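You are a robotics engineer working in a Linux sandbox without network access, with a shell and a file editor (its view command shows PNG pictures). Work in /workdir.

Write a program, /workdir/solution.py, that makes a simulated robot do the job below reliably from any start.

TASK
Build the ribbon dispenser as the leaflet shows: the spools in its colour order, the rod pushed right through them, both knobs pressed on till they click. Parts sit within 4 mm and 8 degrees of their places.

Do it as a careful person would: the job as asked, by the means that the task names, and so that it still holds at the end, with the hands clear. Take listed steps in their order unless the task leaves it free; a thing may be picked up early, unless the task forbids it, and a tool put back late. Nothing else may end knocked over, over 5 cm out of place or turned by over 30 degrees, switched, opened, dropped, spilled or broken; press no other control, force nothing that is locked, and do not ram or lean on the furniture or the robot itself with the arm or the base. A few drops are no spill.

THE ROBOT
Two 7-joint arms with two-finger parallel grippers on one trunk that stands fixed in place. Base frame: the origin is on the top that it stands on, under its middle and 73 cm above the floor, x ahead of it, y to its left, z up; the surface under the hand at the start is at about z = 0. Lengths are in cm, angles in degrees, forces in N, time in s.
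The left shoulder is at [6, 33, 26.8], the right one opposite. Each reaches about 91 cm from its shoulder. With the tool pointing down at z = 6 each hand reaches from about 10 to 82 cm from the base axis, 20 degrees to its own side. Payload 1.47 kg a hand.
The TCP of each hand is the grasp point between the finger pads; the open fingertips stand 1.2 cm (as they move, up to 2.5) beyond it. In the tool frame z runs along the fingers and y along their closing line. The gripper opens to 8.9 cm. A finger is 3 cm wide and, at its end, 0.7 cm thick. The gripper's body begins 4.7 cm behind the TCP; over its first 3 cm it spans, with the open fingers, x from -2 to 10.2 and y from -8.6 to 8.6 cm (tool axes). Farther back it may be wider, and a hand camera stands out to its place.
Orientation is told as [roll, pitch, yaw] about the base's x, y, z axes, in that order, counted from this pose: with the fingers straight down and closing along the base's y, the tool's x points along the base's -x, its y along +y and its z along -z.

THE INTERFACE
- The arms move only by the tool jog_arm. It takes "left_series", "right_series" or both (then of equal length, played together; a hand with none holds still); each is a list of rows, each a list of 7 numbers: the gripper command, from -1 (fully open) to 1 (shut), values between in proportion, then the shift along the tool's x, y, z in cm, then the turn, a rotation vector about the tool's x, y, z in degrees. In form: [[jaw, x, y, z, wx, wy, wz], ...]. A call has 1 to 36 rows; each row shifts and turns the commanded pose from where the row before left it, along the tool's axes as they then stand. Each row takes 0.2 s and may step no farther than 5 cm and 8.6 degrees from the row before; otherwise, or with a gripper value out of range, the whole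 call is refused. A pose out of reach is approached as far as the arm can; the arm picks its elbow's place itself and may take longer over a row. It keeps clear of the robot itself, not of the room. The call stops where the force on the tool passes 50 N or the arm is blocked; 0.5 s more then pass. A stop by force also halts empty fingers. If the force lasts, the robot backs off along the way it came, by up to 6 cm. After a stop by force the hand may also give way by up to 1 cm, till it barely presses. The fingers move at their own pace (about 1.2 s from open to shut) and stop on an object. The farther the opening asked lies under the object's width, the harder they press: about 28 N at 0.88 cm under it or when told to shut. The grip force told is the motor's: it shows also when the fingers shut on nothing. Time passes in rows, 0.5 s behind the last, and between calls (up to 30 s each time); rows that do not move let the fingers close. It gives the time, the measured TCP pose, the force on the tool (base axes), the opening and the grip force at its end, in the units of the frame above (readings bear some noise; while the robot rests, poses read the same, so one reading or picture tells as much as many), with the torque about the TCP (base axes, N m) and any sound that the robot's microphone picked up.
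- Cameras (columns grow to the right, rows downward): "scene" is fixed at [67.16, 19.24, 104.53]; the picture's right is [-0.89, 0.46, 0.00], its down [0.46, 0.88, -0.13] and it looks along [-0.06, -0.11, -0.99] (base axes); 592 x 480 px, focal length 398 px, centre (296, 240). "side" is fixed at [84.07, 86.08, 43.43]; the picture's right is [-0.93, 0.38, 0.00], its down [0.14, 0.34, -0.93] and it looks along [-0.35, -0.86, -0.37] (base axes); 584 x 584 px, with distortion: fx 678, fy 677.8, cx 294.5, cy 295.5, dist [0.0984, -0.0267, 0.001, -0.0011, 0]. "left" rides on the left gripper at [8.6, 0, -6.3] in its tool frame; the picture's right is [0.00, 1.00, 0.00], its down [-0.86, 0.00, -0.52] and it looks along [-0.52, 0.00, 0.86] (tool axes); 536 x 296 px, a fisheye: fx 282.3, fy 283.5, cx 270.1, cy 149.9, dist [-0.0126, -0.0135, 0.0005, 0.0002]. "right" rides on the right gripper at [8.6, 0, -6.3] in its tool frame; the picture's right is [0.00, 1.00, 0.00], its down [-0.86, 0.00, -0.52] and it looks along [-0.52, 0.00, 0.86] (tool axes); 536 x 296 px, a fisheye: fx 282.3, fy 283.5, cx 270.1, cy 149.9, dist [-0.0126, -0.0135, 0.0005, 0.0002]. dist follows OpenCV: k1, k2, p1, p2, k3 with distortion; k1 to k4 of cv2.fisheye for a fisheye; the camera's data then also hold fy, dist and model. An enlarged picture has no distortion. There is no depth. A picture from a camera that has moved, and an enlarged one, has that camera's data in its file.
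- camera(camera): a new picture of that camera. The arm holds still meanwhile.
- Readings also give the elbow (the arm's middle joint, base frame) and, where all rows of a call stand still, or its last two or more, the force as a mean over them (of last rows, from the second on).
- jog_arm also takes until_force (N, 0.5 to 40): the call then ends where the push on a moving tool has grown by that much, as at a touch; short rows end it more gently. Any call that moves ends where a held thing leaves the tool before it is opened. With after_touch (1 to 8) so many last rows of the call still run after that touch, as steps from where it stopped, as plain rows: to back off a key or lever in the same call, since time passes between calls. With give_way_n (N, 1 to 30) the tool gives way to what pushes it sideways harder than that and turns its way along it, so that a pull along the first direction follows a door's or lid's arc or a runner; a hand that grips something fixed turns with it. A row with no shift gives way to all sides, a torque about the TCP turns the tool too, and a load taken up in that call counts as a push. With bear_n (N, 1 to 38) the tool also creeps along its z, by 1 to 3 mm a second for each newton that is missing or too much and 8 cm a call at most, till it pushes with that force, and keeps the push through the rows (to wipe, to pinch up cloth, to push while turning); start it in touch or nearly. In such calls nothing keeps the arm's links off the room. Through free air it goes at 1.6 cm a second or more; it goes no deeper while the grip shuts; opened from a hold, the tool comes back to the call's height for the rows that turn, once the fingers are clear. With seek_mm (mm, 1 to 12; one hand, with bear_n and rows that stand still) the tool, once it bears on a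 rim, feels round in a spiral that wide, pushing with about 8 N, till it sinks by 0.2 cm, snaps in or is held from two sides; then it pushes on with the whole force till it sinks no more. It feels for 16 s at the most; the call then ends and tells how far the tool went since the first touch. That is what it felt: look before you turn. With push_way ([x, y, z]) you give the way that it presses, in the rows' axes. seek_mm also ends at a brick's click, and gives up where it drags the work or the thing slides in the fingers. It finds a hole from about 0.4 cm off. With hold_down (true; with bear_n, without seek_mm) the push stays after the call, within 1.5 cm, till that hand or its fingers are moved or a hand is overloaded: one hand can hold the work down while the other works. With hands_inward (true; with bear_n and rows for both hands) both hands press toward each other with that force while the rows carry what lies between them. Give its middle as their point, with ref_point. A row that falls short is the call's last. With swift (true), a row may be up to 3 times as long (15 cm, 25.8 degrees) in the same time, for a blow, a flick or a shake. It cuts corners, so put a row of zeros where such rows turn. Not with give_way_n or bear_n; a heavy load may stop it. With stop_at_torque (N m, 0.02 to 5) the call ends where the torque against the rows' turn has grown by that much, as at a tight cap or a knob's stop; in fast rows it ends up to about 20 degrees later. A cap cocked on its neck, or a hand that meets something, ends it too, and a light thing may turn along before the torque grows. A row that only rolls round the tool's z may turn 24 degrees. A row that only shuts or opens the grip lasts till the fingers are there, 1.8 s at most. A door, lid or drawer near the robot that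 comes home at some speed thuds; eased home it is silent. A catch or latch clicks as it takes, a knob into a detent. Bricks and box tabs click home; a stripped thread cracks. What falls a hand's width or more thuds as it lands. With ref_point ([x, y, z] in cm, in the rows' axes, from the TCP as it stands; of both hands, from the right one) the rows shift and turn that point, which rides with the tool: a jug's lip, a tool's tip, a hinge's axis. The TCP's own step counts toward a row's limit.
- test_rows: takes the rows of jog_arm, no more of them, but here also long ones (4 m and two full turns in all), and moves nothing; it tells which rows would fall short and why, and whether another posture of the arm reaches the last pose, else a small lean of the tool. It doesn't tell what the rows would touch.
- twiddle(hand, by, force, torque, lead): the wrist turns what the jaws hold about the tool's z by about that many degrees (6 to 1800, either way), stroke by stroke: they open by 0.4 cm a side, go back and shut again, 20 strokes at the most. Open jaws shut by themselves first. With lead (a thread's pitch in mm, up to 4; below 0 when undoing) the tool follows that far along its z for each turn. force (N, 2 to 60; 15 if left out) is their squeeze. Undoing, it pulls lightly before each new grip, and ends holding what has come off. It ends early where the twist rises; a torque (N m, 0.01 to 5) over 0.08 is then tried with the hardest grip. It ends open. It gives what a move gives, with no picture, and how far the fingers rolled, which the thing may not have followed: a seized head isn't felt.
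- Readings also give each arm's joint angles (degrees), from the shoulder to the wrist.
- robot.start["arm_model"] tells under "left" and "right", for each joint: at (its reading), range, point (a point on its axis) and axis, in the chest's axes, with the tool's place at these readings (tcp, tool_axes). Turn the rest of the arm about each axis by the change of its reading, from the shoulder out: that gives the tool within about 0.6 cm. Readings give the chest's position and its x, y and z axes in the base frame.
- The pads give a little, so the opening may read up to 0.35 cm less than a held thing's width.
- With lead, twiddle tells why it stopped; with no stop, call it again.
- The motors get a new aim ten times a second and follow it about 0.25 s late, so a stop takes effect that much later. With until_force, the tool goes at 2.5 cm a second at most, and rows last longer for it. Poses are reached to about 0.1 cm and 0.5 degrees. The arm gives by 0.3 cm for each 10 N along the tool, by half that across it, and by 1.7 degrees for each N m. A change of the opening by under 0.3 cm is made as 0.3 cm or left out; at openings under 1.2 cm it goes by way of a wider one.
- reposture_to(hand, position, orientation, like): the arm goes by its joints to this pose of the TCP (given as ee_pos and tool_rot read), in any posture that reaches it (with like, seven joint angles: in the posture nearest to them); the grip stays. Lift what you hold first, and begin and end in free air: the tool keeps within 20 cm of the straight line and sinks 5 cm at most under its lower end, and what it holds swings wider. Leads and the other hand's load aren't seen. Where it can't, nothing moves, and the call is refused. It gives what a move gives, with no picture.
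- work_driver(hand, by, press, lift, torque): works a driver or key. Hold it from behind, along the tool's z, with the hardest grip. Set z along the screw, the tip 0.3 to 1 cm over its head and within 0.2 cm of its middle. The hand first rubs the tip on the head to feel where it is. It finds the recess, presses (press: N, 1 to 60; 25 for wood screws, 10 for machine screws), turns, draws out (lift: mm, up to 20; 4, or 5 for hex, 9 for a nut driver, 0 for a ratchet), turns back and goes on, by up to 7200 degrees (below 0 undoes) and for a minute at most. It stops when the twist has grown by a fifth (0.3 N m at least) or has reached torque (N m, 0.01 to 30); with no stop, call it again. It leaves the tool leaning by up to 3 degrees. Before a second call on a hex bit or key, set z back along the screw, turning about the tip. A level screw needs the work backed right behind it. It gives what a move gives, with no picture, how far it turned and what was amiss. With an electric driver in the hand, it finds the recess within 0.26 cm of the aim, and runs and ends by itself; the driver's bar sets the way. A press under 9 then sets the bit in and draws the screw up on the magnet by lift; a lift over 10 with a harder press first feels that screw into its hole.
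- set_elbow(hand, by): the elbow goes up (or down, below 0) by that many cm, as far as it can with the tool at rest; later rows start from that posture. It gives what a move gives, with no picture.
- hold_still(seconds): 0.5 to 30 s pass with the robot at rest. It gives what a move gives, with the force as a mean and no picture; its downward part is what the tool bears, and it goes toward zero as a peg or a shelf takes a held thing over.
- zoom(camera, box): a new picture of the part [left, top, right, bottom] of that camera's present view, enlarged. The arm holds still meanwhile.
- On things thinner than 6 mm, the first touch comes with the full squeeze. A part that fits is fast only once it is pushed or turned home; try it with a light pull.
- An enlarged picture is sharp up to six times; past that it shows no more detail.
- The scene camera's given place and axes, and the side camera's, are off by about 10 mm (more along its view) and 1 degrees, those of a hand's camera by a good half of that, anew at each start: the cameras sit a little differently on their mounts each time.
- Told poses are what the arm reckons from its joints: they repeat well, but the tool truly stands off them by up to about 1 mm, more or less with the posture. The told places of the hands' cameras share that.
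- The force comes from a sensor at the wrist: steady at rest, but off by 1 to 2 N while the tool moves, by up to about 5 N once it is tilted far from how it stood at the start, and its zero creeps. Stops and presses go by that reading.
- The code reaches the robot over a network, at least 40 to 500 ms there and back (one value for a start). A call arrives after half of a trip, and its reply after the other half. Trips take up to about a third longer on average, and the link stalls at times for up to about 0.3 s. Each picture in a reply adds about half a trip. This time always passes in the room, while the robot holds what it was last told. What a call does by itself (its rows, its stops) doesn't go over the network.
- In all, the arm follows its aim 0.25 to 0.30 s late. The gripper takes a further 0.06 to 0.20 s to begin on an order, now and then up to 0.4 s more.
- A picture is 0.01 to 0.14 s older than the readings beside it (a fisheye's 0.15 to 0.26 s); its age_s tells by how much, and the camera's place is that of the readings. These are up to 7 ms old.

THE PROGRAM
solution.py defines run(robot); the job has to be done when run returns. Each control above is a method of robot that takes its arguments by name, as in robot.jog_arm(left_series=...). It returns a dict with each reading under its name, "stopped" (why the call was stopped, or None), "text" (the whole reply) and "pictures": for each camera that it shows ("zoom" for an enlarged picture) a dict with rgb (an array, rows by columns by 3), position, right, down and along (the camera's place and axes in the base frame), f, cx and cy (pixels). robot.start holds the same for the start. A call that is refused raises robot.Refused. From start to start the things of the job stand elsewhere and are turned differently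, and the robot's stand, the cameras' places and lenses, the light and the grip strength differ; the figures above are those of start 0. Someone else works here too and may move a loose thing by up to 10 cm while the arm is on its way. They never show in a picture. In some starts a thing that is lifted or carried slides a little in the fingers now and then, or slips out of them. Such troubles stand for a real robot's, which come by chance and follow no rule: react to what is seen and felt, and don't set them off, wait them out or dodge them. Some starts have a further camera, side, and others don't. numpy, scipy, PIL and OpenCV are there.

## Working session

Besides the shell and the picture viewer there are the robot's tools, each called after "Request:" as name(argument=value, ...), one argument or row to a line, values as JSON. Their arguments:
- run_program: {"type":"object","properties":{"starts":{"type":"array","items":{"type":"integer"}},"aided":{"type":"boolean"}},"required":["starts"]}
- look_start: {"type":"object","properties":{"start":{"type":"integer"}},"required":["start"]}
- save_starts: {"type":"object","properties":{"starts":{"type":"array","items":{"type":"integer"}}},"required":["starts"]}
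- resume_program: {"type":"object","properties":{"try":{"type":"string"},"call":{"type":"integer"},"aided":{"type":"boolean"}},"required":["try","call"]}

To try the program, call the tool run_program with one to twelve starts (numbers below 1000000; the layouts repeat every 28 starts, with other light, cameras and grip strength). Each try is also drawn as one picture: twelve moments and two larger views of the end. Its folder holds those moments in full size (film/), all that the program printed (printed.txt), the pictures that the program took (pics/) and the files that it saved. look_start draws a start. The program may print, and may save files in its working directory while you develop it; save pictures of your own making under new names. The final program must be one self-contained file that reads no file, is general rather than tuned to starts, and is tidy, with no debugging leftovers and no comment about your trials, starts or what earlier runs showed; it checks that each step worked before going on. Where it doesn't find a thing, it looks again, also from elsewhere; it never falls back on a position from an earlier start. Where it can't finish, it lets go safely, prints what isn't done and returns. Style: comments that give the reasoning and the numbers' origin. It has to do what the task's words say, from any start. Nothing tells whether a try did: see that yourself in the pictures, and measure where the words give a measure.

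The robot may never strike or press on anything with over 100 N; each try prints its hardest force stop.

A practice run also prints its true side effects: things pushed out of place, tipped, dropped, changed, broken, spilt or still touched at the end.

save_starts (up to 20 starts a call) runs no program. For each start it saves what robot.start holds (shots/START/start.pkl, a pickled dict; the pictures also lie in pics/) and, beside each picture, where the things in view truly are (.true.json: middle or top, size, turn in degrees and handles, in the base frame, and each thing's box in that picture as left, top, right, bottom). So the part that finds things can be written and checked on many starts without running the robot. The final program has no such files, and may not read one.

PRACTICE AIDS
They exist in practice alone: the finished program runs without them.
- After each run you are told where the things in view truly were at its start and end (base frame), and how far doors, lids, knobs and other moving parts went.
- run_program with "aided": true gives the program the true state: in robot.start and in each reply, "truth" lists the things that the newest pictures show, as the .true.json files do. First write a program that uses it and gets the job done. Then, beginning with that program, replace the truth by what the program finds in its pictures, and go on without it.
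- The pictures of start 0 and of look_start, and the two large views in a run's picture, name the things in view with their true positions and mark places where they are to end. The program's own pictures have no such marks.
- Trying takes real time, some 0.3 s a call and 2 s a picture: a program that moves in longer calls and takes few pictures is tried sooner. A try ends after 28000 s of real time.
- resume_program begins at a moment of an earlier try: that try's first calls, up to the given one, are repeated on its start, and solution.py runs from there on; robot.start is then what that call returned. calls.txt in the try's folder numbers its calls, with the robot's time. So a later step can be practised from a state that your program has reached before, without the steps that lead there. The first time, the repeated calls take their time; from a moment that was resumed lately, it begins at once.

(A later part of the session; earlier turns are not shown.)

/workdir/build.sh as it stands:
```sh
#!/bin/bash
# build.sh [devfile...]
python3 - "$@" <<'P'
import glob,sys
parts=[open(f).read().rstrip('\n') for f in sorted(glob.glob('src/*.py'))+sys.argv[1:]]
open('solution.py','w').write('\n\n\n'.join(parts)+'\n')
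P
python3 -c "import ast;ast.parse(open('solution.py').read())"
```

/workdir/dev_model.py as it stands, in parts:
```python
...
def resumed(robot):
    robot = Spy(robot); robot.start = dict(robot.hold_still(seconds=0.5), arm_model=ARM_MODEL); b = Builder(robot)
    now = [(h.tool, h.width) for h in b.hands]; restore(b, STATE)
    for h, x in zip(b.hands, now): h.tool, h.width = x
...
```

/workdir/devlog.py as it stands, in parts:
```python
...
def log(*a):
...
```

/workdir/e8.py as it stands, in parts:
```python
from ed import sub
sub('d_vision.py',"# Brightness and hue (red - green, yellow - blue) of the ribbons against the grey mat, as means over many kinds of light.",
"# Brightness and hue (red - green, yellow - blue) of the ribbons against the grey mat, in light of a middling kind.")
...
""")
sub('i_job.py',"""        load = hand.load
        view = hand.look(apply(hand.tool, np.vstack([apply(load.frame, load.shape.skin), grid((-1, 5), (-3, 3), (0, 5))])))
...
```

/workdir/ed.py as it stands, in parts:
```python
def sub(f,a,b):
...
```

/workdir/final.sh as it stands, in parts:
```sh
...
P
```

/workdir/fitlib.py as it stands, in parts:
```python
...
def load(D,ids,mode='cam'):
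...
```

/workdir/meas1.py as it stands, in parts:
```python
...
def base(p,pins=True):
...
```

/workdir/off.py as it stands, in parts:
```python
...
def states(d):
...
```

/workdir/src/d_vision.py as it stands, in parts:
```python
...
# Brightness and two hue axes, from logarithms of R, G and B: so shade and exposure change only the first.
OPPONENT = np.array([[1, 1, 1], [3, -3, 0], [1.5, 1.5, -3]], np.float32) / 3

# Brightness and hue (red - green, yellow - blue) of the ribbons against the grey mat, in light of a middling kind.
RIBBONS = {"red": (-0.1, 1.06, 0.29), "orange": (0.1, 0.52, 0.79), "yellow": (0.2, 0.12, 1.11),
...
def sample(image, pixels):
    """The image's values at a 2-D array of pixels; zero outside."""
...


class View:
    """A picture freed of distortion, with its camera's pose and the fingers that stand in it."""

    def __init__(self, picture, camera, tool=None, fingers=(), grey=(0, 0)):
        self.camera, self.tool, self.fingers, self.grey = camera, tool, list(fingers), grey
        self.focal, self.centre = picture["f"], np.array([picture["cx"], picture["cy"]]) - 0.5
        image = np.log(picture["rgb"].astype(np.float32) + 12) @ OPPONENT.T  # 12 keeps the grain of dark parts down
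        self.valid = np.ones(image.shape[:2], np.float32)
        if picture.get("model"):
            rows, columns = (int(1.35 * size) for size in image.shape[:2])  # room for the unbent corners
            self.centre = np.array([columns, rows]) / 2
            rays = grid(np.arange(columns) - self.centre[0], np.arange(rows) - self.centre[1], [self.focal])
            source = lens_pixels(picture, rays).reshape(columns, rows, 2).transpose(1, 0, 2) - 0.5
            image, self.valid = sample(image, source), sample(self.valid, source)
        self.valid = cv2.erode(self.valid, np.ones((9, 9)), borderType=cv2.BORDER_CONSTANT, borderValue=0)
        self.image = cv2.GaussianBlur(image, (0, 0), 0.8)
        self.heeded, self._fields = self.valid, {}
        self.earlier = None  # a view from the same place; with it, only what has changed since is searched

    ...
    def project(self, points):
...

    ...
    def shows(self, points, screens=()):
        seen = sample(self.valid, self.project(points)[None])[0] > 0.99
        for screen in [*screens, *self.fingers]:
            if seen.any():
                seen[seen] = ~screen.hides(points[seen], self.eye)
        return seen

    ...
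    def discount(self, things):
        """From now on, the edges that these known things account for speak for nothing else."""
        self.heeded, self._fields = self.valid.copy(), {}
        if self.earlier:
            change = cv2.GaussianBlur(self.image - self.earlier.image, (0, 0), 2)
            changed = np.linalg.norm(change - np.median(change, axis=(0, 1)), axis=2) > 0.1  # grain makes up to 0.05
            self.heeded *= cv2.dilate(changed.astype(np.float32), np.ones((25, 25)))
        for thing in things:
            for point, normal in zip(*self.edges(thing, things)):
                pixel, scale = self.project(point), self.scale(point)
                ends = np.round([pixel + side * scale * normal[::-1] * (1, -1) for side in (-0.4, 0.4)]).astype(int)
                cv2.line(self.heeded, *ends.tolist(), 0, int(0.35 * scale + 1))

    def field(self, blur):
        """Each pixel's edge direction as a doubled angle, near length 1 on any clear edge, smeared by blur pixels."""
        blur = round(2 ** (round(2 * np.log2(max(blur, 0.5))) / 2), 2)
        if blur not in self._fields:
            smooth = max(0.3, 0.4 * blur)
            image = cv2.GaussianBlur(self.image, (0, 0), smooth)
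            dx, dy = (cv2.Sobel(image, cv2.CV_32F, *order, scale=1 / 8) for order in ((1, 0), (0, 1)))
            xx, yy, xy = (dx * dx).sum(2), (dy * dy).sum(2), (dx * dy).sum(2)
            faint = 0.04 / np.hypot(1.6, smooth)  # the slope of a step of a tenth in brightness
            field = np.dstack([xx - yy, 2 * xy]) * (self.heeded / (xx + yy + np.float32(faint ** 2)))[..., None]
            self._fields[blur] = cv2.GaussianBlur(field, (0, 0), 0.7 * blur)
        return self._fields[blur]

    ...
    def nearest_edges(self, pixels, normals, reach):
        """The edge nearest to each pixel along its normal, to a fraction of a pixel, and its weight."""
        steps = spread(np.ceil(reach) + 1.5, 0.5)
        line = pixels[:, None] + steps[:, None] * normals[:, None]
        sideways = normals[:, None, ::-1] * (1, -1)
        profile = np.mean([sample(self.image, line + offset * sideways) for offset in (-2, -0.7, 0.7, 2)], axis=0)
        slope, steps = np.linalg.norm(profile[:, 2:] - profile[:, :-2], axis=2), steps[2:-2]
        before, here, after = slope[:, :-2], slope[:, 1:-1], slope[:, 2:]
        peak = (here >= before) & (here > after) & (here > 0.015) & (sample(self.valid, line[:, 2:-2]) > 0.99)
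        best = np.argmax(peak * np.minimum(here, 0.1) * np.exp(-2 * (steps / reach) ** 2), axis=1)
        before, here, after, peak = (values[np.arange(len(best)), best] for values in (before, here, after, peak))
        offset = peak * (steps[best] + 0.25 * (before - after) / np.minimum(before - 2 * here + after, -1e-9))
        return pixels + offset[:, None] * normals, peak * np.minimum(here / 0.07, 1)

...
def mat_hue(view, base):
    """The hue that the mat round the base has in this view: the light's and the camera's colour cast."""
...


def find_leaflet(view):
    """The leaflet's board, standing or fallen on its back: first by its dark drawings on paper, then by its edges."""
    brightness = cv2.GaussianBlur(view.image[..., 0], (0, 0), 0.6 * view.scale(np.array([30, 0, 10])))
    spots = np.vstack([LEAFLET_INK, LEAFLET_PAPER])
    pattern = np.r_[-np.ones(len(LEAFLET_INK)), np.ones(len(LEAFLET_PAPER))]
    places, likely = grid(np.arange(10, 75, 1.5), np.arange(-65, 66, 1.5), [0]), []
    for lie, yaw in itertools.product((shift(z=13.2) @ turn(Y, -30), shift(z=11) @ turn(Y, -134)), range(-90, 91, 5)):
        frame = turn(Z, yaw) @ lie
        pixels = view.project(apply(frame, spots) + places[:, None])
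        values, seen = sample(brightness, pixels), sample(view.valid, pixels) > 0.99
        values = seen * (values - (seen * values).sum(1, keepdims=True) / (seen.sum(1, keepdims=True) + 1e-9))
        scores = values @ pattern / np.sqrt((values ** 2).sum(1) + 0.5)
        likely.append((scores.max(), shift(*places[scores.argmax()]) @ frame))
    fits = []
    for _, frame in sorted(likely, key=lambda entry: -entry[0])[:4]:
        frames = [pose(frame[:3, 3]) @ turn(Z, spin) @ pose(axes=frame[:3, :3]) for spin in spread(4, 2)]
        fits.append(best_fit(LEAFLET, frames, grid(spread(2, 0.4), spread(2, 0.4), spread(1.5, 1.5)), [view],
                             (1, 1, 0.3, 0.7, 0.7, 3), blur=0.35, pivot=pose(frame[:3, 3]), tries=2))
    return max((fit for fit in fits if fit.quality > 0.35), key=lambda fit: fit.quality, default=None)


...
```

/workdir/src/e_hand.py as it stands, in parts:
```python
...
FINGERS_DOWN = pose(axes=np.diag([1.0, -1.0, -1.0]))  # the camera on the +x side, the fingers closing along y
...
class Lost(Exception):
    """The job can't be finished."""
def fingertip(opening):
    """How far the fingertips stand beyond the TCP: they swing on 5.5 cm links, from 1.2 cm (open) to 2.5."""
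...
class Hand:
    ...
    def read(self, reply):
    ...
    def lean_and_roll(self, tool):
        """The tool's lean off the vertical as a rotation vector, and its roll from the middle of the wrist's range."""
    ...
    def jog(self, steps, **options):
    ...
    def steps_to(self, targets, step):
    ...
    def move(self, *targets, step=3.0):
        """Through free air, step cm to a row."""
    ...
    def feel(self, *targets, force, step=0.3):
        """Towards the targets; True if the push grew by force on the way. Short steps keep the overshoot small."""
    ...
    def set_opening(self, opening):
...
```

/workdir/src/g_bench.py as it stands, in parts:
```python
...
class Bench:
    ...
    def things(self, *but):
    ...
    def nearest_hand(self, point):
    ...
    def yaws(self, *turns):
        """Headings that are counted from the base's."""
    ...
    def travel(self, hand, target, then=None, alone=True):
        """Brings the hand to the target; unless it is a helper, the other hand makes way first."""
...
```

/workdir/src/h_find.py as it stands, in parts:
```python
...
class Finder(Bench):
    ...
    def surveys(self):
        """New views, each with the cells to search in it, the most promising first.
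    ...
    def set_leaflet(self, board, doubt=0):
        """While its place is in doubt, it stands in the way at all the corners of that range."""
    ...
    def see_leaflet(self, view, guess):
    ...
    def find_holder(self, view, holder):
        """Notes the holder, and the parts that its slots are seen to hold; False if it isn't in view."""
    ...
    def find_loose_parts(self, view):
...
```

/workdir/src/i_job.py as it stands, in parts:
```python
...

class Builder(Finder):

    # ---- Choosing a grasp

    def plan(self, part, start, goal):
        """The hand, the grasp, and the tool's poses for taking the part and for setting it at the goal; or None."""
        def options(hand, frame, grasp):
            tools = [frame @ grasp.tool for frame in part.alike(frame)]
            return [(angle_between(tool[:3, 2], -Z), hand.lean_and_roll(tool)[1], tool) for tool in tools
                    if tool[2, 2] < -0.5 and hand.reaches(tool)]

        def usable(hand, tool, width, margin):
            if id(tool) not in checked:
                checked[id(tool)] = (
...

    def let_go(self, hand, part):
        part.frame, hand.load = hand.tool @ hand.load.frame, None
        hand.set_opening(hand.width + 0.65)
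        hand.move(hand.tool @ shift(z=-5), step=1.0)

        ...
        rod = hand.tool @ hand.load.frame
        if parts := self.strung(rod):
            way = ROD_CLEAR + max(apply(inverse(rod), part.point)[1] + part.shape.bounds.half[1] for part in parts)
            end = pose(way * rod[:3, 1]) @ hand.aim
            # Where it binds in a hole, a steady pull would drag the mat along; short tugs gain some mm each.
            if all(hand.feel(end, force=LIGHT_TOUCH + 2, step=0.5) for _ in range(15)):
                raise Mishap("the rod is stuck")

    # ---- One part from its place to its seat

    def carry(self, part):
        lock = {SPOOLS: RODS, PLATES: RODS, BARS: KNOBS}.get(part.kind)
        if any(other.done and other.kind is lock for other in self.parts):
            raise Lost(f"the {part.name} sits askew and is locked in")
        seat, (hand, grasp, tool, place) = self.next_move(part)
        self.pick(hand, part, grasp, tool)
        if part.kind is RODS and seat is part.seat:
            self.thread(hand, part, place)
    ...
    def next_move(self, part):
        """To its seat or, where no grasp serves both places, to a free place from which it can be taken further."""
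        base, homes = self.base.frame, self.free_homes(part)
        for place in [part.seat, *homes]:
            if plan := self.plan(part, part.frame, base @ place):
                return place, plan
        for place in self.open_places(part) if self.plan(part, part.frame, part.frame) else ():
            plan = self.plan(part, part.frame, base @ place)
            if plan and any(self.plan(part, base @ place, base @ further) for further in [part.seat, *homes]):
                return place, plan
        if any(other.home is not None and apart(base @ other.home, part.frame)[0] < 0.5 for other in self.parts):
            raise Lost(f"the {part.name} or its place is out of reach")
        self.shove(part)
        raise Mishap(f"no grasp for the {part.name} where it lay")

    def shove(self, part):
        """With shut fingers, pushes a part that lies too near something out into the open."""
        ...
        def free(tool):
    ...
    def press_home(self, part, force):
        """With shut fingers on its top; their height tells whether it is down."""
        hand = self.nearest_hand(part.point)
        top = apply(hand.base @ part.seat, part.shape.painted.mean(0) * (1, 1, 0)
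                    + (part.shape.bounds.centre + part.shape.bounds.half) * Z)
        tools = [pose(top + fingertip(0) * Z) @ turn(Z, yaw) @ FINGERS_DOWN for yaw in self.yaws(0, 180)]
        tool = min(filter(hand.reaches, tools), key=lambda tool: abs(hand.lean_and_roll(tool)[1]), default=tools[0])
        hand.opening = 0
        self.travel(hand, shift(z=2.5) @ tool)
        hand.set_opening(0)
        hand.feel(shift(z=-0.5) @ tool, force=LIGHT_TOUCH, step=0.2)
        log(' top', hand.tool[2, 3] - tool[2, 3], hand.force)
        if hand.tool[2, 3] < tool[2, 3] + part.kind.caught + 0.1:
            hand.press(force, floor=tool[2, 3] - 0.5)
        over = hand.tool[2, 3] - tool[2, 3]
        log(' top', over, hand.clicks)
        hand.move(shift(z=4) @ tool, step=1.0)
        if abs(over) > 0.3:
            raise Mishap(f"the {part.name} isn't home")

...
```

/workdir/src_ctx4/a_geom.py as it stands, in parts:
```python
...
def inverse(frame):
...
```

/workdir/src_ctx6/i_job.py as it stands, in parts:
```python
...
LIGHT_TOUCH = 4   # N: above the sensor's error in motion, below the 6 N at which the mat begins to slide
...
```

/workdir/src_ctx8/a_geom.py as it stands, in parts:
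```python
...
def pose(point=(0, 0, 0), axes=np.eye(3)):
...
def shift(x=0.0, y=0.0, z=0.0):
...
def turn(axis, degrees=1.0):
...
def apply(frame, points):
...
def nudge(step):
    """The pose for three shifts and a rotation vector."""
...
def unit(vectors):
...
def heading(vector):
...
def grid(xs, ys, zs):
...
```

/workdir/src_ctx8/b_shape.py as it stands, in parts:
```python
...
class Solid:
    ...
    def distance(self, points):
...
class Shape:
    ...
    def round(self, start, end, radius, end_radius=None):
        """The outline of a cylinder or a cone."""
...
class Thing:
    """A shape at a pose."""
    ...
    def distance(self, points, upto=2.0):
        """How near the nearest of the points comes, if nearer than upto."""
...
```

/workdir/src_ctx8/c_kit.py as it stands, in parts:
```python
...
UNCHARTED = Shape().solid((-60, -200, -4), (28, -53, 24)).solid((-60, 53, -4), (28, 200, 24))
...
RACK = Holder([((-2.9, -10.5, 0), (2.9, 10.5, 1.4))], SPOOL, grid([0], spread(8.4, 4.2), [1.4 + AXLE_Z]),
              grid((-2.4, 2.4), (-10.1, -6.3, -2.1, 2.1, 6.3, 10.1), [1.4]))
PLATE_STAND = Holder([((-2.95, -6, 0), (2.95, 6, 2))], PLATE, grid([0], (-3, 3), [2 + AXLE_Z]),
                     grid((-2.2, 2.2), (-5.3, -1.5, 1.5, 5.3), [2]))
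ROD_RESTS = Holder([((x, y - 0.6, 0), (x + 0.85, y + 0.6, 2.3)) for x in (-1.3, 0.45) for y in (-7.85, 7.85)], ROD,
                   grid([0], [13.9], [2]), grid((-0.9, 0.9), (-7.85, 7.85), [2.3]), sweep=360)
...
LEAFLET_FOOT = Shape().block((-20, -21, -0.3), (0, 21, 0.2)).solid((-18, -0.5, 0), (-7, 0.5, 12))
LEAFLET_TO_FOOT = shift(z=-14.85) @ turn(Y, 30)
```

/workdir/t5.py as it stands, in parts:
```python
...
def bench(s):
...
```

```bash
cd /workdir && cat > e9.py <<'E'
from ed import sub
sub('d_vision.py','''class View:
    """A picture freed''','''def edge_directions(image, smooth):
    """Each pixel's edge direction as a doubled angle, near length 1 on any clear edge."""
    faint = 0.04 / np.hypot(1.6, smooth)  # the slope of a step of a tenth in brightness
    field, margin = np.empty((*image.shape[:2], 2), np.float32), int(4 * smooth + 3)
    for top in range(0, len(image), 150):  # band by band, to save memory
        band = cv2.GaussianBlur(image[max(top - margin, 0):top + 150 + margin], (0, 0), smooth)
        dx, dy = (cv2.Sobel(band, cv2.CV_32F, *order, scale=1 / 8)[min(top, margin):][:150] for order in ((1, 0), (0, 1)))
        xx, yy, xy = (np.einsum("ijk,ijk->ij", *pair) for pair in ((dx, dx), (dy, dy), (dx, dy)))
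        field[top:top + 150] = np.dstack([xx - yy, 2 * xy]) / (xx + yy + np.float32(faint ** 2))[..., None]
    return field


class View:
    """A picture freed''')
sub('d_vision.py','''        image = np.log(picture["rgb"].astype(np.float32) + 12) @ OPPONENT.T  # 12 keeps the grain of dark parts down
        self.valid = np.ones(image.shape[:2], np.float32)
''','''        image = LOGARITHMS[picture["rgb"]] @ OPPONENT.T
        self.valid = np.ones(image.shape[:2], np.uint8)
''')
sub('d_vision.py','''[1.5, 1.5, -3]], np.float32) / 3
''','''[1.5, 1.5, -3]], np.float32) / 3
LOGARITHMS = np.log(np.arange(256, dtype=np.float32) + 12)  # 12 keeps the grain of dark parts down
''')
sub('d_vision.py',"self.image = cv2.GaussianBlur(image, (0, 0), 0.8)","self.image = cv2.GaussianBlur(image, (0, 0), 0.8)")
sub('d_vision.py','''        """Each pixel's edge direction as a doubled angle, near length 1 on any clear edge, smeared by blur pixels."""
''','''        """The heeded edges' directions, smeared by blur pixels."""
''')
sub('d_vision.py','''            smooth = max(0.3, 0.4 * blur)
            image = cv2.GaussianBlur(self.image, (0, 0), smooth)
            dx, dy = (cv2.Sobel(image, cv2.CV_32F, *order, scale=1 / 8) for order in ((1, 0), (0, 1)))
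            xx, yy, xy = (dx * dx).sum(2), (dy * dy).sum(2), (dx * dy).sum(2)
            faint = 0.04 / np.hypot(1.6, smooth)  # the slope of a step of a tenth in brightness
            field = np.dstack([xx - yy, 2 * xy]) * (self.heeded / (xx + yy + np.float32(faint ** 2)))[..., None]
            self._fields[blur] = cv2.GaussianBlur(field, (0, 0), 0.7 * blur)
''','''            field = edge_directions(self.image, max(0.3, 0.4 * blur))
            field *= self.heeded[..., None]
            self._fields[blur] = cv2.GaussianBlur(field, (0, 0), 0.7 * blur, field)
''')
sub('d_vision.py',"seen = sample(self.valid, self.project(points)[None])[0] > 0.99","seen = sample(self.valid, self.project(points)[None])[0] > 0")
sub('d_vision.py',"(sample(self.valid, line[:, 2:-2]) > 0.99)","(sample(self.valid, line[:, 2:-2]) > 0)")
sub('d_vision.py',"sample(view.valid, pixels) > 0.99","sample(view.valid, pixels) > 0")
sub('d_vision.py',"cv2.dilate(changed.astype(np.float32)","cv2.dilate(changed.astype(np.uint8)")
sub('d_vision.py','''            change = cv2.GaussianBlur(self.image - self.earlier.image, (0, 0), 2)
            changed = np.linalg.norm(change - np.median(change, axis=(0, 1)), axis=2) > 0.1  # grain makes up to 0.05
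''','''            changes = (cv2.GaussianBlur(self.image[..., i] - self.earlier.image[..., i], (0, 0), 2) for i in range(3))
            changed = sum((change - np.median(change)) ** 2 for change in changes) > 0.1 ** 2  # grain makes up to 0.05
''')
E
python3 e9.py && grep -n "0\.99" src/*.py; python3 t30.py; ./final.sh; python3 -c "
import pickle;s=pickle.load(open('shots/17/start.pkl','rb'));print(s['pictures']['scene']['rgb'].dtype)"
```

```text
src/b_shape.py:36:        points = points[np.abs(points).max(1) > 0.999]
src/h_find.py:177:                upright = [rest for rest in part.kind.rests if rest[2, 2] > 0.99]
import 94 MB 95 MB now 0.7s
view 179 MB 142 MB now 1.0s
base 208 MB 208 MB now 2.0s
leaf 208 MB 208 MB now 2.8s
see 228 MB 228 MB now 4.6s
leaflet 0.808092922098015 [22.82  3.24 13.77]
order 228 MB 228 MB now 4.6s
{4.0: (dtype('float32'), (1440, 1776, 2)), 0.5: (dtype('float32'), (1440, 1776, 2)), 1.41: (dtype('float32'), (1440, 1776, 2))}
  search [0.78, 0.78, 0.67, 0.66, 0.62, 0.62, 0.62, 0.54]
holder [(0.78, array([57.22, 24.99,  1.1 ])), (0.78, array([57.22, 24.99,  1.1 ]))]
  slots [0.81, 0.83, 0.86, 0.83, 0.89]
holder 228 MB 190 MB now 32.1s
  search [0.67, 0.66, 0.5, 0.49, 0.47, 0.46, 0.37, 0.39]
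holder [(0.67, array([ 57.23, -29.  ,   1.11])), (0.66, array([ 57.24, -28.99,   1.1 ]))]
  slots [0.82, 0.78, 0.57, 0.74, 0.68]
holder 228 MB 191 MB now 59.7s
  search [0.73, 0.73, 0.23, 0.23, 0.22, 0.22, 0.19, 0.23]
holder [(0.73, array([ 43.96, -29.01,   1.1 ])), (0.73, array([ 43.96, -29.01,   1.1 ]))]
  slots [0.64, 0.61]
holder 228 MB 207 MB now 65.4s
  search [0.63, 0.52, 0.24, 0.44, 0.28, 0.28, 0.23, 0.22]
holder [(0.63, array([53.92, -3.15,  1.1 ])), (0.52, array([53.92, -3.14,  1.1 ]))]
  slots [0.69]
holder 228 MB 190 MB now 74.8s
  search [0.95, 0.95, 0.77, 0.64, 0.74, 0.51, 0.31, 0.41]
loose guide bar 0.9478601653169184 [59.94 -2.    1.6 ]
  search [0.92, 0.93, 0.13, 0.17, 0.0, -0.02, -0.12, 0.0]
loose first knob 0.9260786719253458 [47.94 19.96  1.1 ]
  search [0.92, 0.13, 0.17, 0.0, -0.02, -0.12, 0.0]
loose second knob 0.9236466052670337 [47.94 26.96  1.1 ]
loose 228 MB 207 MB now 80.8s
459 122         dx, dy = (cv2.Sobel(band, cv2.CV_32F, *order, scale=1 / 8)[min(top, margin):][:150] for order in ((1, 0), (0, 1)))
2059 lines
uint8
```

```bash
cd /workdir && python3 - <<'E'
from ed import sub
sub('d_vision.py','''        dx, dy = (cv2.Sobel(band, cv2.CV_32F, *order, scale=1 / 8)[min(top, margin):][:150] for order in ((1, 0), (0, 1)))
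''','''        dx, dy = (cv2.Sobel(band, cv2.CV_32F, *way, scale=1 / 8)[min(top, margin):][:150] for way in ((1, 0), (0, 1)))
''')
E
cat t5.py | head -40; cat pre.py | head -30
cat > t31.py <<'E'
exec(open("t5.py").read().split("\nif __name")[0])
import pickle
f=open('runs/032_start2033/views.pkl','rb')
while True:
    try: n,side,st=pickle.load(f)
    except EOFError: break
F=inverse(st['base'])@st['leaflet'][0]
print(len(st['leaflet']),st['leaflet'][0],apply(st['leaflet'][0],grid([0],(-21,21),(-14.85,14.85))),apply(st['leaflet'][1],grid([-20],(-21,21),[0])))
def log(*a): print(a[1].split()[0],a[2][0],'%.0f'%np.linalg.norm(a[4][0]),'%.0f'%np.linalg.norm(a[5][0]),end=' | ')
for arg in sys.argv[1:]:
    dx,dy=map(float,arg.split(','))
    b=bench(17); b.set_leaflet(shift(-dx,-dy)@b.base.frame@F); print('\nshift',dx,dy,'gap to base',min(t.distance(apply(b.leaflet[1].frame,LEAFLET_FOOT.skin)) for t in [b.base]))
    for p in b.parts:
        r=b.plan(p,p.frame,b.base.frame@p.seat)
        if not r:
            log0=log; log=lambda *a:None
            g=b.base.frame@p.seat; print(p.name,'NONE pick',bool(b.plan(p,p.frame,p.frame)),'place',bool(b.plan(p,g,g)),end=' | '); log=log0
        p.frame=b.base.frame@p.seat
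E
time python3 t31.py 3.2,3.2 4,6 6,9
```

```text
# offline planner test
exec(open('t4.py').read().split("if __name__")[0])
class Fake:
    def __init__(s,n): s.start=pickle.load(open(f'shots/{n}/start.pkl','rb'))
    def camera(s,camera): return s.start
def bench(s):
    b=Builder(Fake(s)); B,T=true_base(s); b.base.frame=B; b.ground=[Thing(MAT,B),Thing(TABLE,B)]
    p=b.robot.start['pictures']['scene']; v=View(p,told_camera(p))
    for d in glob.glob(f'runs/01[45]_start{s}'):
        p=loadpic(sorted(j for j in glob.glob(d+'/pics/*scene.json'))[1]); v=View(p,told_camera(p))
    l=find_leaflet(v)
    if l: b.set_leaflet(B@inverse(find_base(v).frame)@l.frame)
    else: print('no leaflet')
    for h in b.hands: h.base=B
    b.parts=parts_in_order(list(RIBBONS)); used=set()
    for p in b.parts:
        key,off={SPOOLS:(p.paint+' ribbon',(0,0,0)),PLATES:('plate',(0,0,.1)),RODS:('rod',(0,-12.75,0)),BARS:('bar',(0,0,0)),KNOBS:('knob',(0,0,.9))}[p.kind]
        T0=json.load(open('shots/0/pics/000_scene.true.json'))['things'];B0=true_base(0)[0]
        i,t=[(i,t) for i,t in enumerate(T0) if key in t['name'] and i not in used][0];used.add(i)
        p.home=inverse(B0)@pose(np.subtract(t['centre'],off));p.frame=B@p.home
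    b.holders=[Thing(h.shape,B@shift(x,y,-2.2)) for h,x,y in ((RACK,16.3,-27),(RACK,16.3,27),(PLATE_STAND,3,-27),(ROD_RESTS,12.9,-1.2))]
    return b
if __name__=='__main__':
  for s in map(int,sys.argv[1:]):
    b=bench(s);print('start',s)
    def log(*a): print(a[1],a[2],'%.1f'%a[3],a[4][0][:2].round(),round(a[4][1]),a[5][0][:2].round(),round(a[5][1]),a[6:],end=' ')
    for p in b.parts:
        t=time.time();r=b.plan(p,p.frame,b.base.frame@p.seat);p.frame=b.base.frame@p.seat
        if r: print('elbow',[round(max(b.elbow_room(r[0],x,w) for w in SWIVELS),1) if b.leaflet and max(b.elbow_room(r[0],x,w) for w in SWIVELS)<2.69 else '-' for x in r[2:]],'%.0fs'%(time.time()-t))
        else: print(p.name,'NONE')
import glob,pickle,json,time,sys
for f in sorted(glob.glob('/workdir/src/*.py')): exec(compile(open(f).read(),f,'exec'))
np.set_printoptions(precision=2,suppress=True,linewidth=200)
def draw(view,things,path=None,screens=(),k=1):
    im=np.exp(view.image@np.linalg.inv(OPPONENT.T))-12;im=np.clip(im*200/np.percentile(im,97),0,255).astype(np.uint8)[...,::-1]
    im=cv2.resize(im,None,fx=k,fy=k)
    for t in things:
        P,n=view.edges(t,screens)
        for p in view.project(P): cv2.circle(im,tuple(np.round(((p+.5)*k-.5)*8).astype(int)),8,(0,255,0),-1,cv2.LINE_AA,3)
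    if path: cv2.imwrite(path,im)
    return im
2 [[ -0.7   -0.04  -0.72  52.68]
 [ -0.03   1.    -0.03 -50.19]
 [  0.72   0.    -0.7   10.87]
 [  0.     0.     0.     1.  ]] [[ 64.19 -70.74  21.19]
 [ 42.91 -71.6    0.49]
 [ 62.46 -28.78  21.24]
 [ 41.18 -29.63   0.54]] [[ 69.08 -70.52   1.8 ]
 [ 67.35 -28.55   1.85]]

shift 3.2 3.2 gap to base 0.9808092447419483
red r 32 32 | orange r 15 16 | yellow r 30 30 | green r 0 0 | teal r 0 0 | blue l 0 0 | purple r 42 42 | pink l 0 0 | white r 30 30 | black r 0 0 | first end plate NONE pick True place False | second r 0 0 | rod l 0 0 | guide r 0 0 | first r 0 0 | second l 0 0 | 
shift 4.0 6.0 gap to base 1.604476516149254
red r 10 10 | orange r 0 0 | yellow r 30 30 | green r 0 0 | teal r 0 0 | blue l 0 0 | purple r 42 42 | pink l 0 0 | white r 30 30 | black r 0 0 | first r 20 20 | second r 0 0 | rod l 0 0 | guide r 0 0 | first r 0 0 | second l 0 0 | 
shift 6.0 9.0 gap to base 2.0
red r 10 0 | orange r 0 0 | yellow r 30 30 | green r 0 0 | teal r 0 0 | blue l 0 0 | purple r 42 42 | pink l 0 0 | white r 30 30 | black r 0 0 | first r 0 0 | second r 0 0 | rod l 0 0 | guide r 0 0 | first r 0 0 | second l 0 0 | 
real	0m40.734s
user	0m39.762s
sys	0m0.594s
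```

```bash
cd /workdir && cat runs/032_start2033/log.txt | cut -c1-200 | grep -v repost; ls runs/032_start2033/pics | grep png | tr '\n' ' '
```

```text
 view 0.77 [ 51.48 -21.81   3.14  -0.16  -0.89  45.31] [-0.67 -0.2  -0.93]
 view 0.85 [ 51.44 -21.86   3.06   0.35  -0.41  45.35] [-0.06 -0.01 -0.08]
 view 0.83 [ 51.66 -21.59   3.16  -0.24  -0.54  45.36] [0.35 0.04 0.1 ]
 view 0.87 [ 51.71 -21.87   3.29  -0.02   0.02  45.22] [ 0.   -0.01 -0.  ]
 view 0.87 [ 51.71 -21.87   3.27   0.19  -0.19  45.22] [-0.   -0.01 -0.02]
calib left [-0.324, 0.077, -0.298, 0.303, 0.311, 0.482, 51.689, -21.875, 45.083] 3.34 [0.78, 0.85, 0.83, 0.87, 0.87]
align 0.84 [ 0.55  0.41  0.82  0.1  -0.06 -0.13]
leaflet 0.74 [ 52.68 -50.19  10.87]
 view 0.79 [ 51.69 -22.1    3.44  -0.82   0.61  45.47] [-0.16 -0.16  0.1 ]
 view 0.92 [ 51.79 -22.04   3.43  -0.38   0.36  45.54] [ 0.11 -0.03 -0.02]
 view 0.87 [ 51.59 -21.78   3.32   0.4    0.32  45.53] [ 0.05  0.32 -0.11]
 view 0.9 [ 51.86 -21.87   3.19  -0.08   0.06  45.47] [-0.03 -0.06  0.01]
 view 0.84 [ 51.86 -21.74   3.33   0.07  -0.21  45.54] [0.04 0.04 0.  ]
 view 0.89 [ 51.79 -21.76   3.46   0.01  -0.18  45.27] [0.01 0.05 0.04]
calib right [-0.06, 0.046, -0.074, 0.558, -0.474, -0.041, 51.824, -21.79, 45.302] 3.37 [0.79, 0.92, 0.85, 0.9, 0.83, 0.88]
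  search [0.79, 0.59, 0.78, 0.69, 0.62, 0.64, 0.61, 0.64]
holder [(0.79, ([ 82.12, -29.5 ,   1.17])), (0.78, ([ 82.13, -29.5 ,   1.17]))]
  slots [0.85, 0.83, 0.69, 0.82, 0.85]
  search [0.59, 0.69, 0.48, 0.55, 0.56, 0.54, 0.46, 0.46]
holder [(0.69, ([44.  ,  8.65,  1.17])), (0.59, ([43.79,  8.68,  1.17]))]
  slots [0.7, 0.74, 0.75, 0.65, 0.61]
  search [0.63, 0.63, 0.27, 0.21, 0.3, 0.2, 0.0, 0.0]
holder [(0.63, ([ 72.81, -38.85,   1.17])), (0.63, ([ 72.81, -38.85,   1.17]))]
  slots [0.54, 0.55]
  search [0.58, 0.49, 0.23, 0.34, 0.18, 0.16, 0.14, 0.15]
holder [(0.58, ([ 61.7 , -13.63,   1.17])), (0.49, ([ 61.39, -13.32,   1.17]))]
  slots [0.7]
  search [0.94, 0.94, 0.23, 0.36, 0.36, 0.21, 0.31, 0.45]
loose guide bar 0.94 [65.   -8.5   1.67]
  search [0.95, 0.95, 0.0, 0.0, 0.0, 0.02, 0.05, 0.11]
loose first knob 0.95 [40.98 -1.48  1.17]
  search [0.95, 0.0, 0.0, 0.0, 0.02, 0.05, 0.11, 0.0]
loose second knob 0.95 [36.04  3.46  1.17]
== red spool 0 call 80 t 198.2
 off red spool 20.0 -0.79
plan red spool right 9.55 (([ 7.16, -6.99,  0.  ]), (129.9129316198887)) (([ 7.16, -6.99,  0.  ]), (129.9129316198887)) 1423 2
plan red spool right 18.96 (([-22.52, -22.59,   0.  ]), (128.96476491879196)) (([ 9.77, 57.17, -0.  ]), (124.83198056691305)) 3975 250
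plan red spool right 8.83 (([ 7.16, -6.99,  0.  ]), (129.9129316198887)) (([ 0., -0.,  0.]), (97.55546502455371)) 4052 2
plan red spool right 8.75 (([ 7.16, -6.99,  0.  ]), (129.9129316198887)) (([ 0., -0.,  0.]), (117.61544445268186)) 4023 2
plan red spool right 9.02 (([ 7.16, -6.99,  0.  ]), (129.9129316198887)) (([ 0., -0.,  0.]), (137.73714971912864)) 3937 2
plan red spool right 9.17 (([ 7.16, -6.99,  0.  ]), (-49.608994459283394)) (([ 0., -0.,  0.]), (-21.669128364817908)) 3586 2
plan red spool right 9.1 (([ 7.16, -6.99,  0.  ]), (-49.608994459283394)) (([ 0., -0.,  0.]), (-1.8610570274385054)) 3315 2
plan red spool right 9.02 (([ 7.16, -6.99,  0.  ]), (-49.608994459283394)) (([ 0., -0.,  0.]), (17.94484488070779)) 3552 2
plan red spool right 8.98 (([ 7.16, -6.99,  0.  ]), (-49.608994459283394)) (([ 0., -0.,  0.]), (37.77135680312327)) 3882 2
plan red spool right 9.0 (([ 7.16, -6.99,  0.  ]), (-49.608994459283394)) (([ 0., -0.,  0.]), (57.63903150784472)) 3935 2
plan red spool right 9.0 (([ 7.16, -6.99,  0.  ]), (129.9129316198887)) (([ 0., -0.,  0.]), (77.56388941209701)) 4055 2
END 82 233.2 [0, 0]
000_left.png 000_right.png 000_scene.png 000_side.png 001_left.png 002_right.png 011_scene.png 012_zoom.png 013_zoom.png 014_zoom.png 015_zoom.png 016_zoom.png 017_zoom.png 018_zoom.png 019_zoom.png 021_zoom.png 027_left.png 031_zoom.png 038_zoom.png 048_zoom.png 056_zoom.png 073_right.png 077_zoom.png 082_zoom.png 088_zoom.png 093_zoom.png 099_zoom.png 
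```

```bash
cd /workdir && cat dev_res.py mkres.py; cat > e10.py <<'E'
from ed import sub
sub('i_job.py','''class Builder(Finder):

''','''class Builder(Finder):
    def __init__(self, robot):
        super().__init__(robot)
        self.leaflet_home = None  # where its middle was, if it had to make way

''')
sub('i_job.py','''            raise Lost(f"the {part.name} or its place is out of reach")
        self.shove(part)
''','''            if not self.make_way():
                raise Lost(f"the {part.name} or its place is out of reach")
            return self.next_move(part)
        self.shove(part)
''')
sub('i_job.py','''    # ---- One part from its place to its seat
''','''    # ---- A leaflet that has fallen on its back forms a tent, which may overhang the work

    def make_way(self):
        """Slides it a hand's width, the free way that takes it farthest from all seats and homes. False if it can't."""
        if self.leaflet_home is not None or self.leaflet[0].frame[2, 2] > 0:
            return False
        skin = np.vstack([apply(thing.frame, thing.shape.skin) for thing in self.leaflet])
        others = [*self.things(*self.leaflet), Thing(UNCHARTED, self.base.frame),
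                  *[Thing(part.shape, self.base.frame @ part.seat) for part in self.parts]]
        hands = np.array([other.point for other in others[-len(self.parts):]]) + 10 * Z
        ways = [way for way in (9 * turn(Z, yaw)[:3, 0] for yaw in range(0, 360, 10))
                if all(other.distance(skin + step) > 0.5 for step in np.linspace(0, way, 7)[1:] for other in others)]
        log('ways', [(heading(way).round(), round(min(thing.distance(hands - way, 20) for thing in self.leaflet), 1)) for way in ways])
        if ways:
            self.leaflet_home = self.leaflet[0].point
            way = max(ways, key=lambda way: min(thing.distance(hands - way, 20) for thing in self.leaflet))
            self.slide_leaflet(self.leaflet_home + way)
        return bool(ways)

    def slide_leaflet(self, goal):
        """With the fingers astride its ridge and bearing on it lightly, till its middle is seen over the goal."""
        for _ in range(3):
            board = self.leaflet[0].frame
            way, ridge = (goal - board[:3, 3]) * (1, 1, 0), (board @ LEAFLET_TO_FOOT)[:3, 3]
            log('slide', way, heading(board[:3, 1]))
            if np.linalg.norm(way) < 2:
                return
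            hand = self.nearest_hand(ridge)
            tool = self.fingers_on(hand, ridge, heading(board[:3, 1]), opening=2.0)
            hand.feel(shift(z=-3.5) @ tool, force=LIGHT_TOUCH)
            log(' ridge', hand.tool[:3, 3] - tool[:3, 3], hand.force)
            hand.jog(hand.steps_to([pose(way) @ hand.aim], 0.3), bear_n=6)
            log(' slid', hand.tool[:3, 3] - tool[:3, 3], hand.force)
            hand.move(shift(z=5) @ hand.tool, step=1.0)
            self.see_leaflet(next(self.surveys())[0], pose(way) @ board)
        print("The leaflet doesn't slide as it should.")

    # ---- One part from its place to its seat
''')
sub('i_job.py','''        tools = [pose(top + fingertip(0) * Z) @ turn(Z, yaw) @ FINGERS_DOWN for yaw in self.yaws(0, 180)]
        tool = min(filter(hand.reaches, tools), key=lambda tool: abs(hand.lean_and_roll(tool)[1]), default=tools[0])
        hand.opening = 0
        self.travel(hand, shift(z=2.5) @ tool)
        hand.set_opening(0)
''','''        tool = self.fingers_on(hand, top, heading(hand.base[:3, 0]), opening=0)
''')
sub('i_job.py','''    def let_go(self''','''    def fingers_on(self, hand, point, yaw, opening):
        """Brings the fingertips over the point, closing across this heading; gives the tool's pose for touching it."""
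        tools = [pose(point + fingertip(opening) * Z) @ turn(Z, yaw + side) @ FINGERS_DOWN for side in (0, 180)]
        tool = min(filter(hand.reaches, tools), key=lambda tool: abs(hand.lean_and_roll(tool)[1]), default=tools[0])
        hand.opening = opening
        self.travel(hand, shift(z=2.5) @ tool)
        hand.set_opening(opening)
        return tool

    def let_go(self''')
E
python3 e10.py; sed -i 's/fingers_on/fingers_over/g' src/i_job.py
```

```text
def run(robot):
    b = resumed(robot); h = b.hands[0]; T = h.tool.copy()
    def show(tag, r):
        print(tag, r, h.tool[:3, 3], h.force)
    tip = pose(T[:3, 3] + (0, -29.3, -1.9)); hd = pose(T[:3, 3] + (0, 0, -1.9))
    for P, axis, ang in [(tip, Y, 10), (tip, Y, -10), (hd, X, 0.8), (hd, X, -0.8), (hd, Z, 0.8), (hd, Z, -0.8), (tip, Z, 2.5), (tip, X, 2.5)]:
        A = P @ turn(axis, ang) @ inverse(P) @ T
        h.move(A, step=0.3)
        show(('tip' if P is tip else 'hd', axis, ang), h.feel(shift(y=0.45) @ A, force=3, step=0.1))
        show('   fwd', h.feel(shift(y=-1.0) @ A, force=3, step=0.1))
# mkres.py RUNDIR CALL: writes dev_model.py with the arm model and the builder's state, for resumed runs: b = resumed(robot)
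import pickle,sys,base64
exec(open('off.py').read())
d,c=sys.argv[1],int(sys.argv[2]); S=states(d); s=S[max(n for n in S if n<=c)][1]
m=FakeRobot(int(d.split('start')[-1])).start['arm_model']
w,z=scene_of(d,0); big=mosaic(w,z,3); big['rgb']=cv2.imencode('.jpg',big['rgb'],[1,88])[1].tobytes()
s['big']=big; s['scene_cam']=s['scene_fix']@told_camera(w) if 'scene_fix' in s else s['scene_cam']
src=open('off.py').read(); src=src[src.index('def restore'):src.index('def at(')]
open('dev_model.py','w').write('import base64\nARM_MODEL = %r\nSTATE = pickle.loads(base64.b64decode(%r))\n'%(m,base64.b64encode(pickle.dumps(s)))+src+'''def resumed(robot):
    robot = Spy(robot); robot.start = dict(robot.hold_still(seconds=0.5), arm_model=ARM_MODEL); b = Builder(robot)
    now = [(h.tool, h.width) for h in b.hands]; restore(b, STATE)
    for h, x in zip(b.hands, now): h.tool, h.width = x
    b.first_view = View(dict(STATE['big'], rgb=cv2.imdecode(np.frombuffer(STATE['big']['rgb'], np.uint8), 1)), STATE['scene_cam'])
    return b
''')
```

```bash
cd /workdir && python3 - <<'E'
from ed import sub
sub('i_job.py','''            self.see_leaflet(next(self.surveys())[0], pose(way) @ board)
''','''            self.set_leaflet(pose(way) @ board)
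            self.see_leaflet(next(self.surveys())[0], self.leaflet[0].frame)
''')
E
cat > dev_res.py <<'E'
def run(robot):
    b = resumed(robot)
    print(b.make_way(), b.leaflet[0].frame, b.base.point)
    b.slide_leaflet(b.leaflet_home)
    print(b.leaflet[0].frame, b.base.point)
E
python3 mkres.py runs/032_start2033 80; ./build.sh devlog.py dev_model.py dev_res.py; python3 - <<'E'
exec(open('off.py').read())
S=states('runs/032_start2033'); print(list(S)); s=S[max(S)][1]; print(len(s['holders']),[p[0] is None for p in s['parts']])
E
```

```text
[23, 26, 31, 38, 44, 56, 59, 63, 68, 72, 77]
0 [True, True, True, True, True, True, True, True, True, True, True, True, True, True, True, True]
```

```bash
cd /workdir && cat > dev_res.py <<'E'
def run(robot):
    b = resumed(robot)
    b.hands[1].mount = b.hands[1].told_mount @ nudge(np.array([-0.06, 0.046, -0.074, 0.558, -0.474, -0.041]))
    b.hands[1].base = shift(51.824, -21.79, 3.37) @ turn(Z, 45.302)
    b.first_view.grey = mat_hue(b.first_view, b.base.frame)
    for h in [RACK, RACK, PLATE_STAND, ROD_RESTS]: b.find_holder(b.first_view, h)
    b.find_loose_parts(b.first_view)
    print(b.make_way(), b.leaflet[0].frame, b.base.point)
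    b.slide_leaflet(b.leaflet_home)
    print(b.leaflet[0].frame, b.base.point)
E
./build.sh devlog.py dev_model.py dev_res.py
cat > t32.py <<'E'
exec(open("t31.py").read().split("\nprint(len")[0])
b=bench(17); b.set_leaflet(b.base.frame@F); log=print
b.slide_leaflet=lambda g:print(g-b.leaflet_home)
t=time.time();b.make_way();print(time.time()-t)
E
python3 t32.py
```

```text
ways []
0.021222352981567383
```

```bash
cd /workdir && cat >> t32.py <<'E'
skin = np.vstack([apply(thing.frame, thing.shape.skin) for thing in b.leaflet])
others = [*b.things(*b.leaflet), Thing(UNCHARTED, b.base.frame), *[Thing(part.shape, b.base.frame @ part.seat) for part in b.parts]]
for yaw in range(220,290,10):
    way=9*turn(Z,yaw)[:3,0]
    print(yaw,[(i,round(float(d),1)) for i,o in enumerate(others) if (d:=min(o.distance(skin+s) for s in np.linspace(0,way,7)[1:]))<1.5])
print(apply(inverse(b.base.frame),skin).min(0))
E
python3 t32.py
```

```text
ways []
0.020440101623535156
220 [(0, -0.3), (3, -0.1), (32, 1.0), (34, 0.4)]
230 [(0, 0.3), (3, -0.1), (34, 1.4)]
240 [(0, 0.6), (3, -0.2)]
250 [(0, 0.8), (3, -0.3), (16, 1.4)]
260 [(0, 1.0), (3, -0.4), (16, 1.1), (21, 1.0)]
270 [(0, 1.2), (3, -0.8), (16, 0.9), (21, -0.2)]
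280 [(0, 1.4), (3, -0.8), (16, -0.0), (21, -1.2)]
[-41.41 -46.86  -3.2 ]
```

```bash
cd /workdir && python3 - <<'E'
from ed import sub
sub('i_job.py','''        hands = np.array([other.point for other in others[-len(self.parts):]]) + 10 * Z
        ways = [way for way in (9 * turn(Z, yaw)[:3, 0] for yaw in range(0, 360, 10))
                if all(other.distance(skin + step) > 0.5 for step in np.linspace(0, way, 7)[1:] for other in others)]
''','''        hands = np.array([other.point for other in others[-len(self.parts):]]) + 10 * Z
        ways = [way for way in (9 * turn(Z, yaw)[:3, 0] for yaw in range(0, 360, 10))
                if all(other.distance(skin + step) > other.distance(skin, upto=0.8) - 0.3
                       for step in np.linspace(0, way, 7) for other in others)]
''')
E
python3 t32.py | head -2; ./build.sh devlog.py dev_model.py dev_res.py
```

```text
ways [(np.float64(-130.0), np.float64(5.1)), (np.float64(-120.0), np.float64(5.6)), (np.float64(-110.0), np.float64(6.3)), (np.float64(-100.0), np.float64(6.8))]
[-1.56 -8.86  0.  ]
```

```bash
cd /workdir && python3 - <<'E'
from ed import sub, span
s=open('src/i_job.py').read()
a=s.index('    def make_way(self):'); b=s.index('    def slide_leaflet')
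s=s[:a]+'''    def make_way(self):
        """Slides it a hand's width, down the middle of the ways that are free. False if that is no remedy."""
        if self.leaflet_home is not None or self.leaflet[0].frame[2, 2] > 0:
            return False
        skin = np.vstack([apply(thing.frame, thing.shape.skin) for thing in self.leaflet])
        others = [*self.things(*self.leaflet), Thing(UNCHARTED, self.base.frame),
                  *[Thing(part.shape, self.base.frame @ part.seat) for part in self.parts]]
        ways = [way for way in (turn(Z, yaw)[:3, 0] for yaw in range(0, 360, 10))
                if all(other.distance(skin + step * way) > other.distance(skin, upto=0.8) - 0.3
                       for step in range(1, 10) for other in others)]
        if ways:
            self.leaflet_home = self.leaflet[0].point
            self.slide_leaflet(self.leaflet_home + 9 * unit(sum(ways)))
        return bool(ways)

'''+s[b:]
open('src/i_job.py','w').write(s)
E
python3 t32.py | head -2; ./build.sh devlog.py dev_model.py dev_res.py
```

```text
[-3.8  -8.16  0.  ]
0.6782793998718262
```

Request:
resume_program(
  try="runs/032_start2033",
  call=80,
)

```text
start 2033: the program crashed; ended at 250 s after 11 calls; force stops 0; side effects: none; picture: runs/033_start2033/film.png
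truly, at the start (base frame, cm): dispenser end plate middle [75.0, -41.0, 4.7], turned 135.0 degrees; dispenser end plate middle [70.7, -36.7, 4.7], turned 135.0 degrees; red ribbon spool middle [79.2, -26.6, 4.0], turned 135.0 degrees; orange ribbon spool middle [44.0, 8.7, 4.0], turned 135.0 degrees; yellow ribbon spool middle [85.2, -32.5, 4.0], turned 135.0 degrees; green ribbon spool middle [50.0, 2.7, 4.0], turned 135.0 degrees; teal ribbon spool middle [76.3, -23.6, 4.0], turned 135.0 degrees; blue ribbon spool middle [38.1, 14.6, 4.0], turned 135.0 degrees; purple ribbon spool middle [88.1, -35.5, 4.0], turned 135.0 degrees; pink ribbon spool middle [41.0, 11.6, 4.0], turned 135.0 degrees; white ribbon spool middle [82.2, -29.5, 4.0], turned 135.0 degrees; black ribbon spool middle [47.0, 5.7, 4.0], turned 135.0 degrees; dispenser rod middle [60.8, -12.8, 3.1], turned 135.0 degrees; ribbon guide bar middle [65.1, -8.5, 1.6], turned 135.0 degrees; push-on knob middle [41.0, -1.4, 2.0], turned 135.0 degrees; push-on knob middle [36.1, 3.5, 2.0], turned 135.0 degrees
truly, at the end (base frame, cm): dispenser end plate middle [75.0, -41.0, 4.7], turned 135.0 degrees; dispenser end plate middle [70.7, -36.7, 4.7], turned 135.0 degrees; red ribbon spool middle [79.2, -26.6, 4.0], turned 135.0 degrees; orange ribbon spool middle [44.0, 8.7, 4.0], turned 135.0 degrees; yellow ribbon spool middle [85.2, -32.5, 4.0], turned 135.0 degrees; green ribbon spool middle [50.0, 2.7, 4.0], turned 135.0 degrees; teal ribbon spool middle [76.3, -23.6, 4.0], turned 135.0 degrees; blue ribbon spool middle [38.1, 14.6, 4.0], turned 135.0 degrees; purple ribbon spool middle [88.1, -35.5, 4.0], turned 135.0 degrees; pink ribbon spool middle [41.0, 11.6, 4.0], turned 135.0 degrees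; white ribbon spool middle [82.2, -29.5, 4.0], turned 135.0 degrees; black ribbon spool middle [47.0, 5.7, 4.0], turned 135.0 degrees; dispenser rod middle [60.8, -12.8, 3.1], turned 135.0 degrees; ribbon guide bar middle [65.1, -8.5, 1.6], turned 135.0 degrees; push-on knob middle [41.0, -1.4, 2.0], turned 135.0 degrees; push-on knob middle [36.1, 3.5, 2.0], turned 135.0 degrees
Traceback (most recent call last):
  File "solution.py", line 2209, in run
    print(b.make_way(), b.leaflet[0].frame, b.base.point)
          ~~~~~~~~~~^^
  File "solution.py", line 1914, in make_way
    self.slide_leaflet(self.leaflet_home + 9 * unit(sum(ways)))
    ~~~~~~~~~~~~~~~~~~^^^^^^^^^^^^^^^^^^^^^^^^^^^^^^^^^^^^^^^^^
  File "solution.py", line 1931, in slide_leaflet
    hand.move(shift(z=5) @ hand.tool, step=1.0)
    ~~~~~~~~~^^^^^^^^^^^^^^^^^^^^^^^^^^^^^^^^^^
  File "solution.py", line 907, in move
    raise trouble(f"the {self.side} arm fell short: {reply['stopped'] or 'held back or out of reach'}")
<run_path>.Mishap: the right arm fell short: stopped in row 3 (right hand): the held thing left the tool; the commanded pose is now the measured one
```

```bash
cd /workdir; tail -12 runs/033_start2033/log.txt | cut -c1-400; ls runs/033_start2033/film
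```

```text
  slots [0.69]
  search [0.91, 0.91, 0.37, 0.32, 0.19, 0.24, 0.0, 0.31]
loose guide bar 0.91 [65.   -8.51  1.64]
  search [0.94, 0.93, 0.0, 0.0, 0.0, 0.11, 0.06]
loose first knob 0.94 [40.99 -1.45  1.14]
  search [0.93, 0.0, 0.0, 0.0, 0.11, 0.06]
loose second knob 0.93 [36.04  3.48  1.14]
slide [-3.8  -8.16  0.  ] 92.36
 ridge [ 0.04 -0.06 -0.97] [-0.5  0.  -0.2]
   #10 jog_arm stopped in row 9 (right hand): the held thing left the tool; the commanded pose is now the measured one
 slid [-0.92 -1.93 -1.33] [-1.4 -1.6  1.5]
   #11 jog_arm stopped in row 3 (right hand): the held thing left the tool; the commanded pose is now the measured one
00_0s.png
01_12s.png
02_30s.png
03_47s.png
04_65s.png
05_76s.png
06_99s.png
07_115s.png
08_138s.png
09_162s.png
10_233s.png
11_250s.png
```

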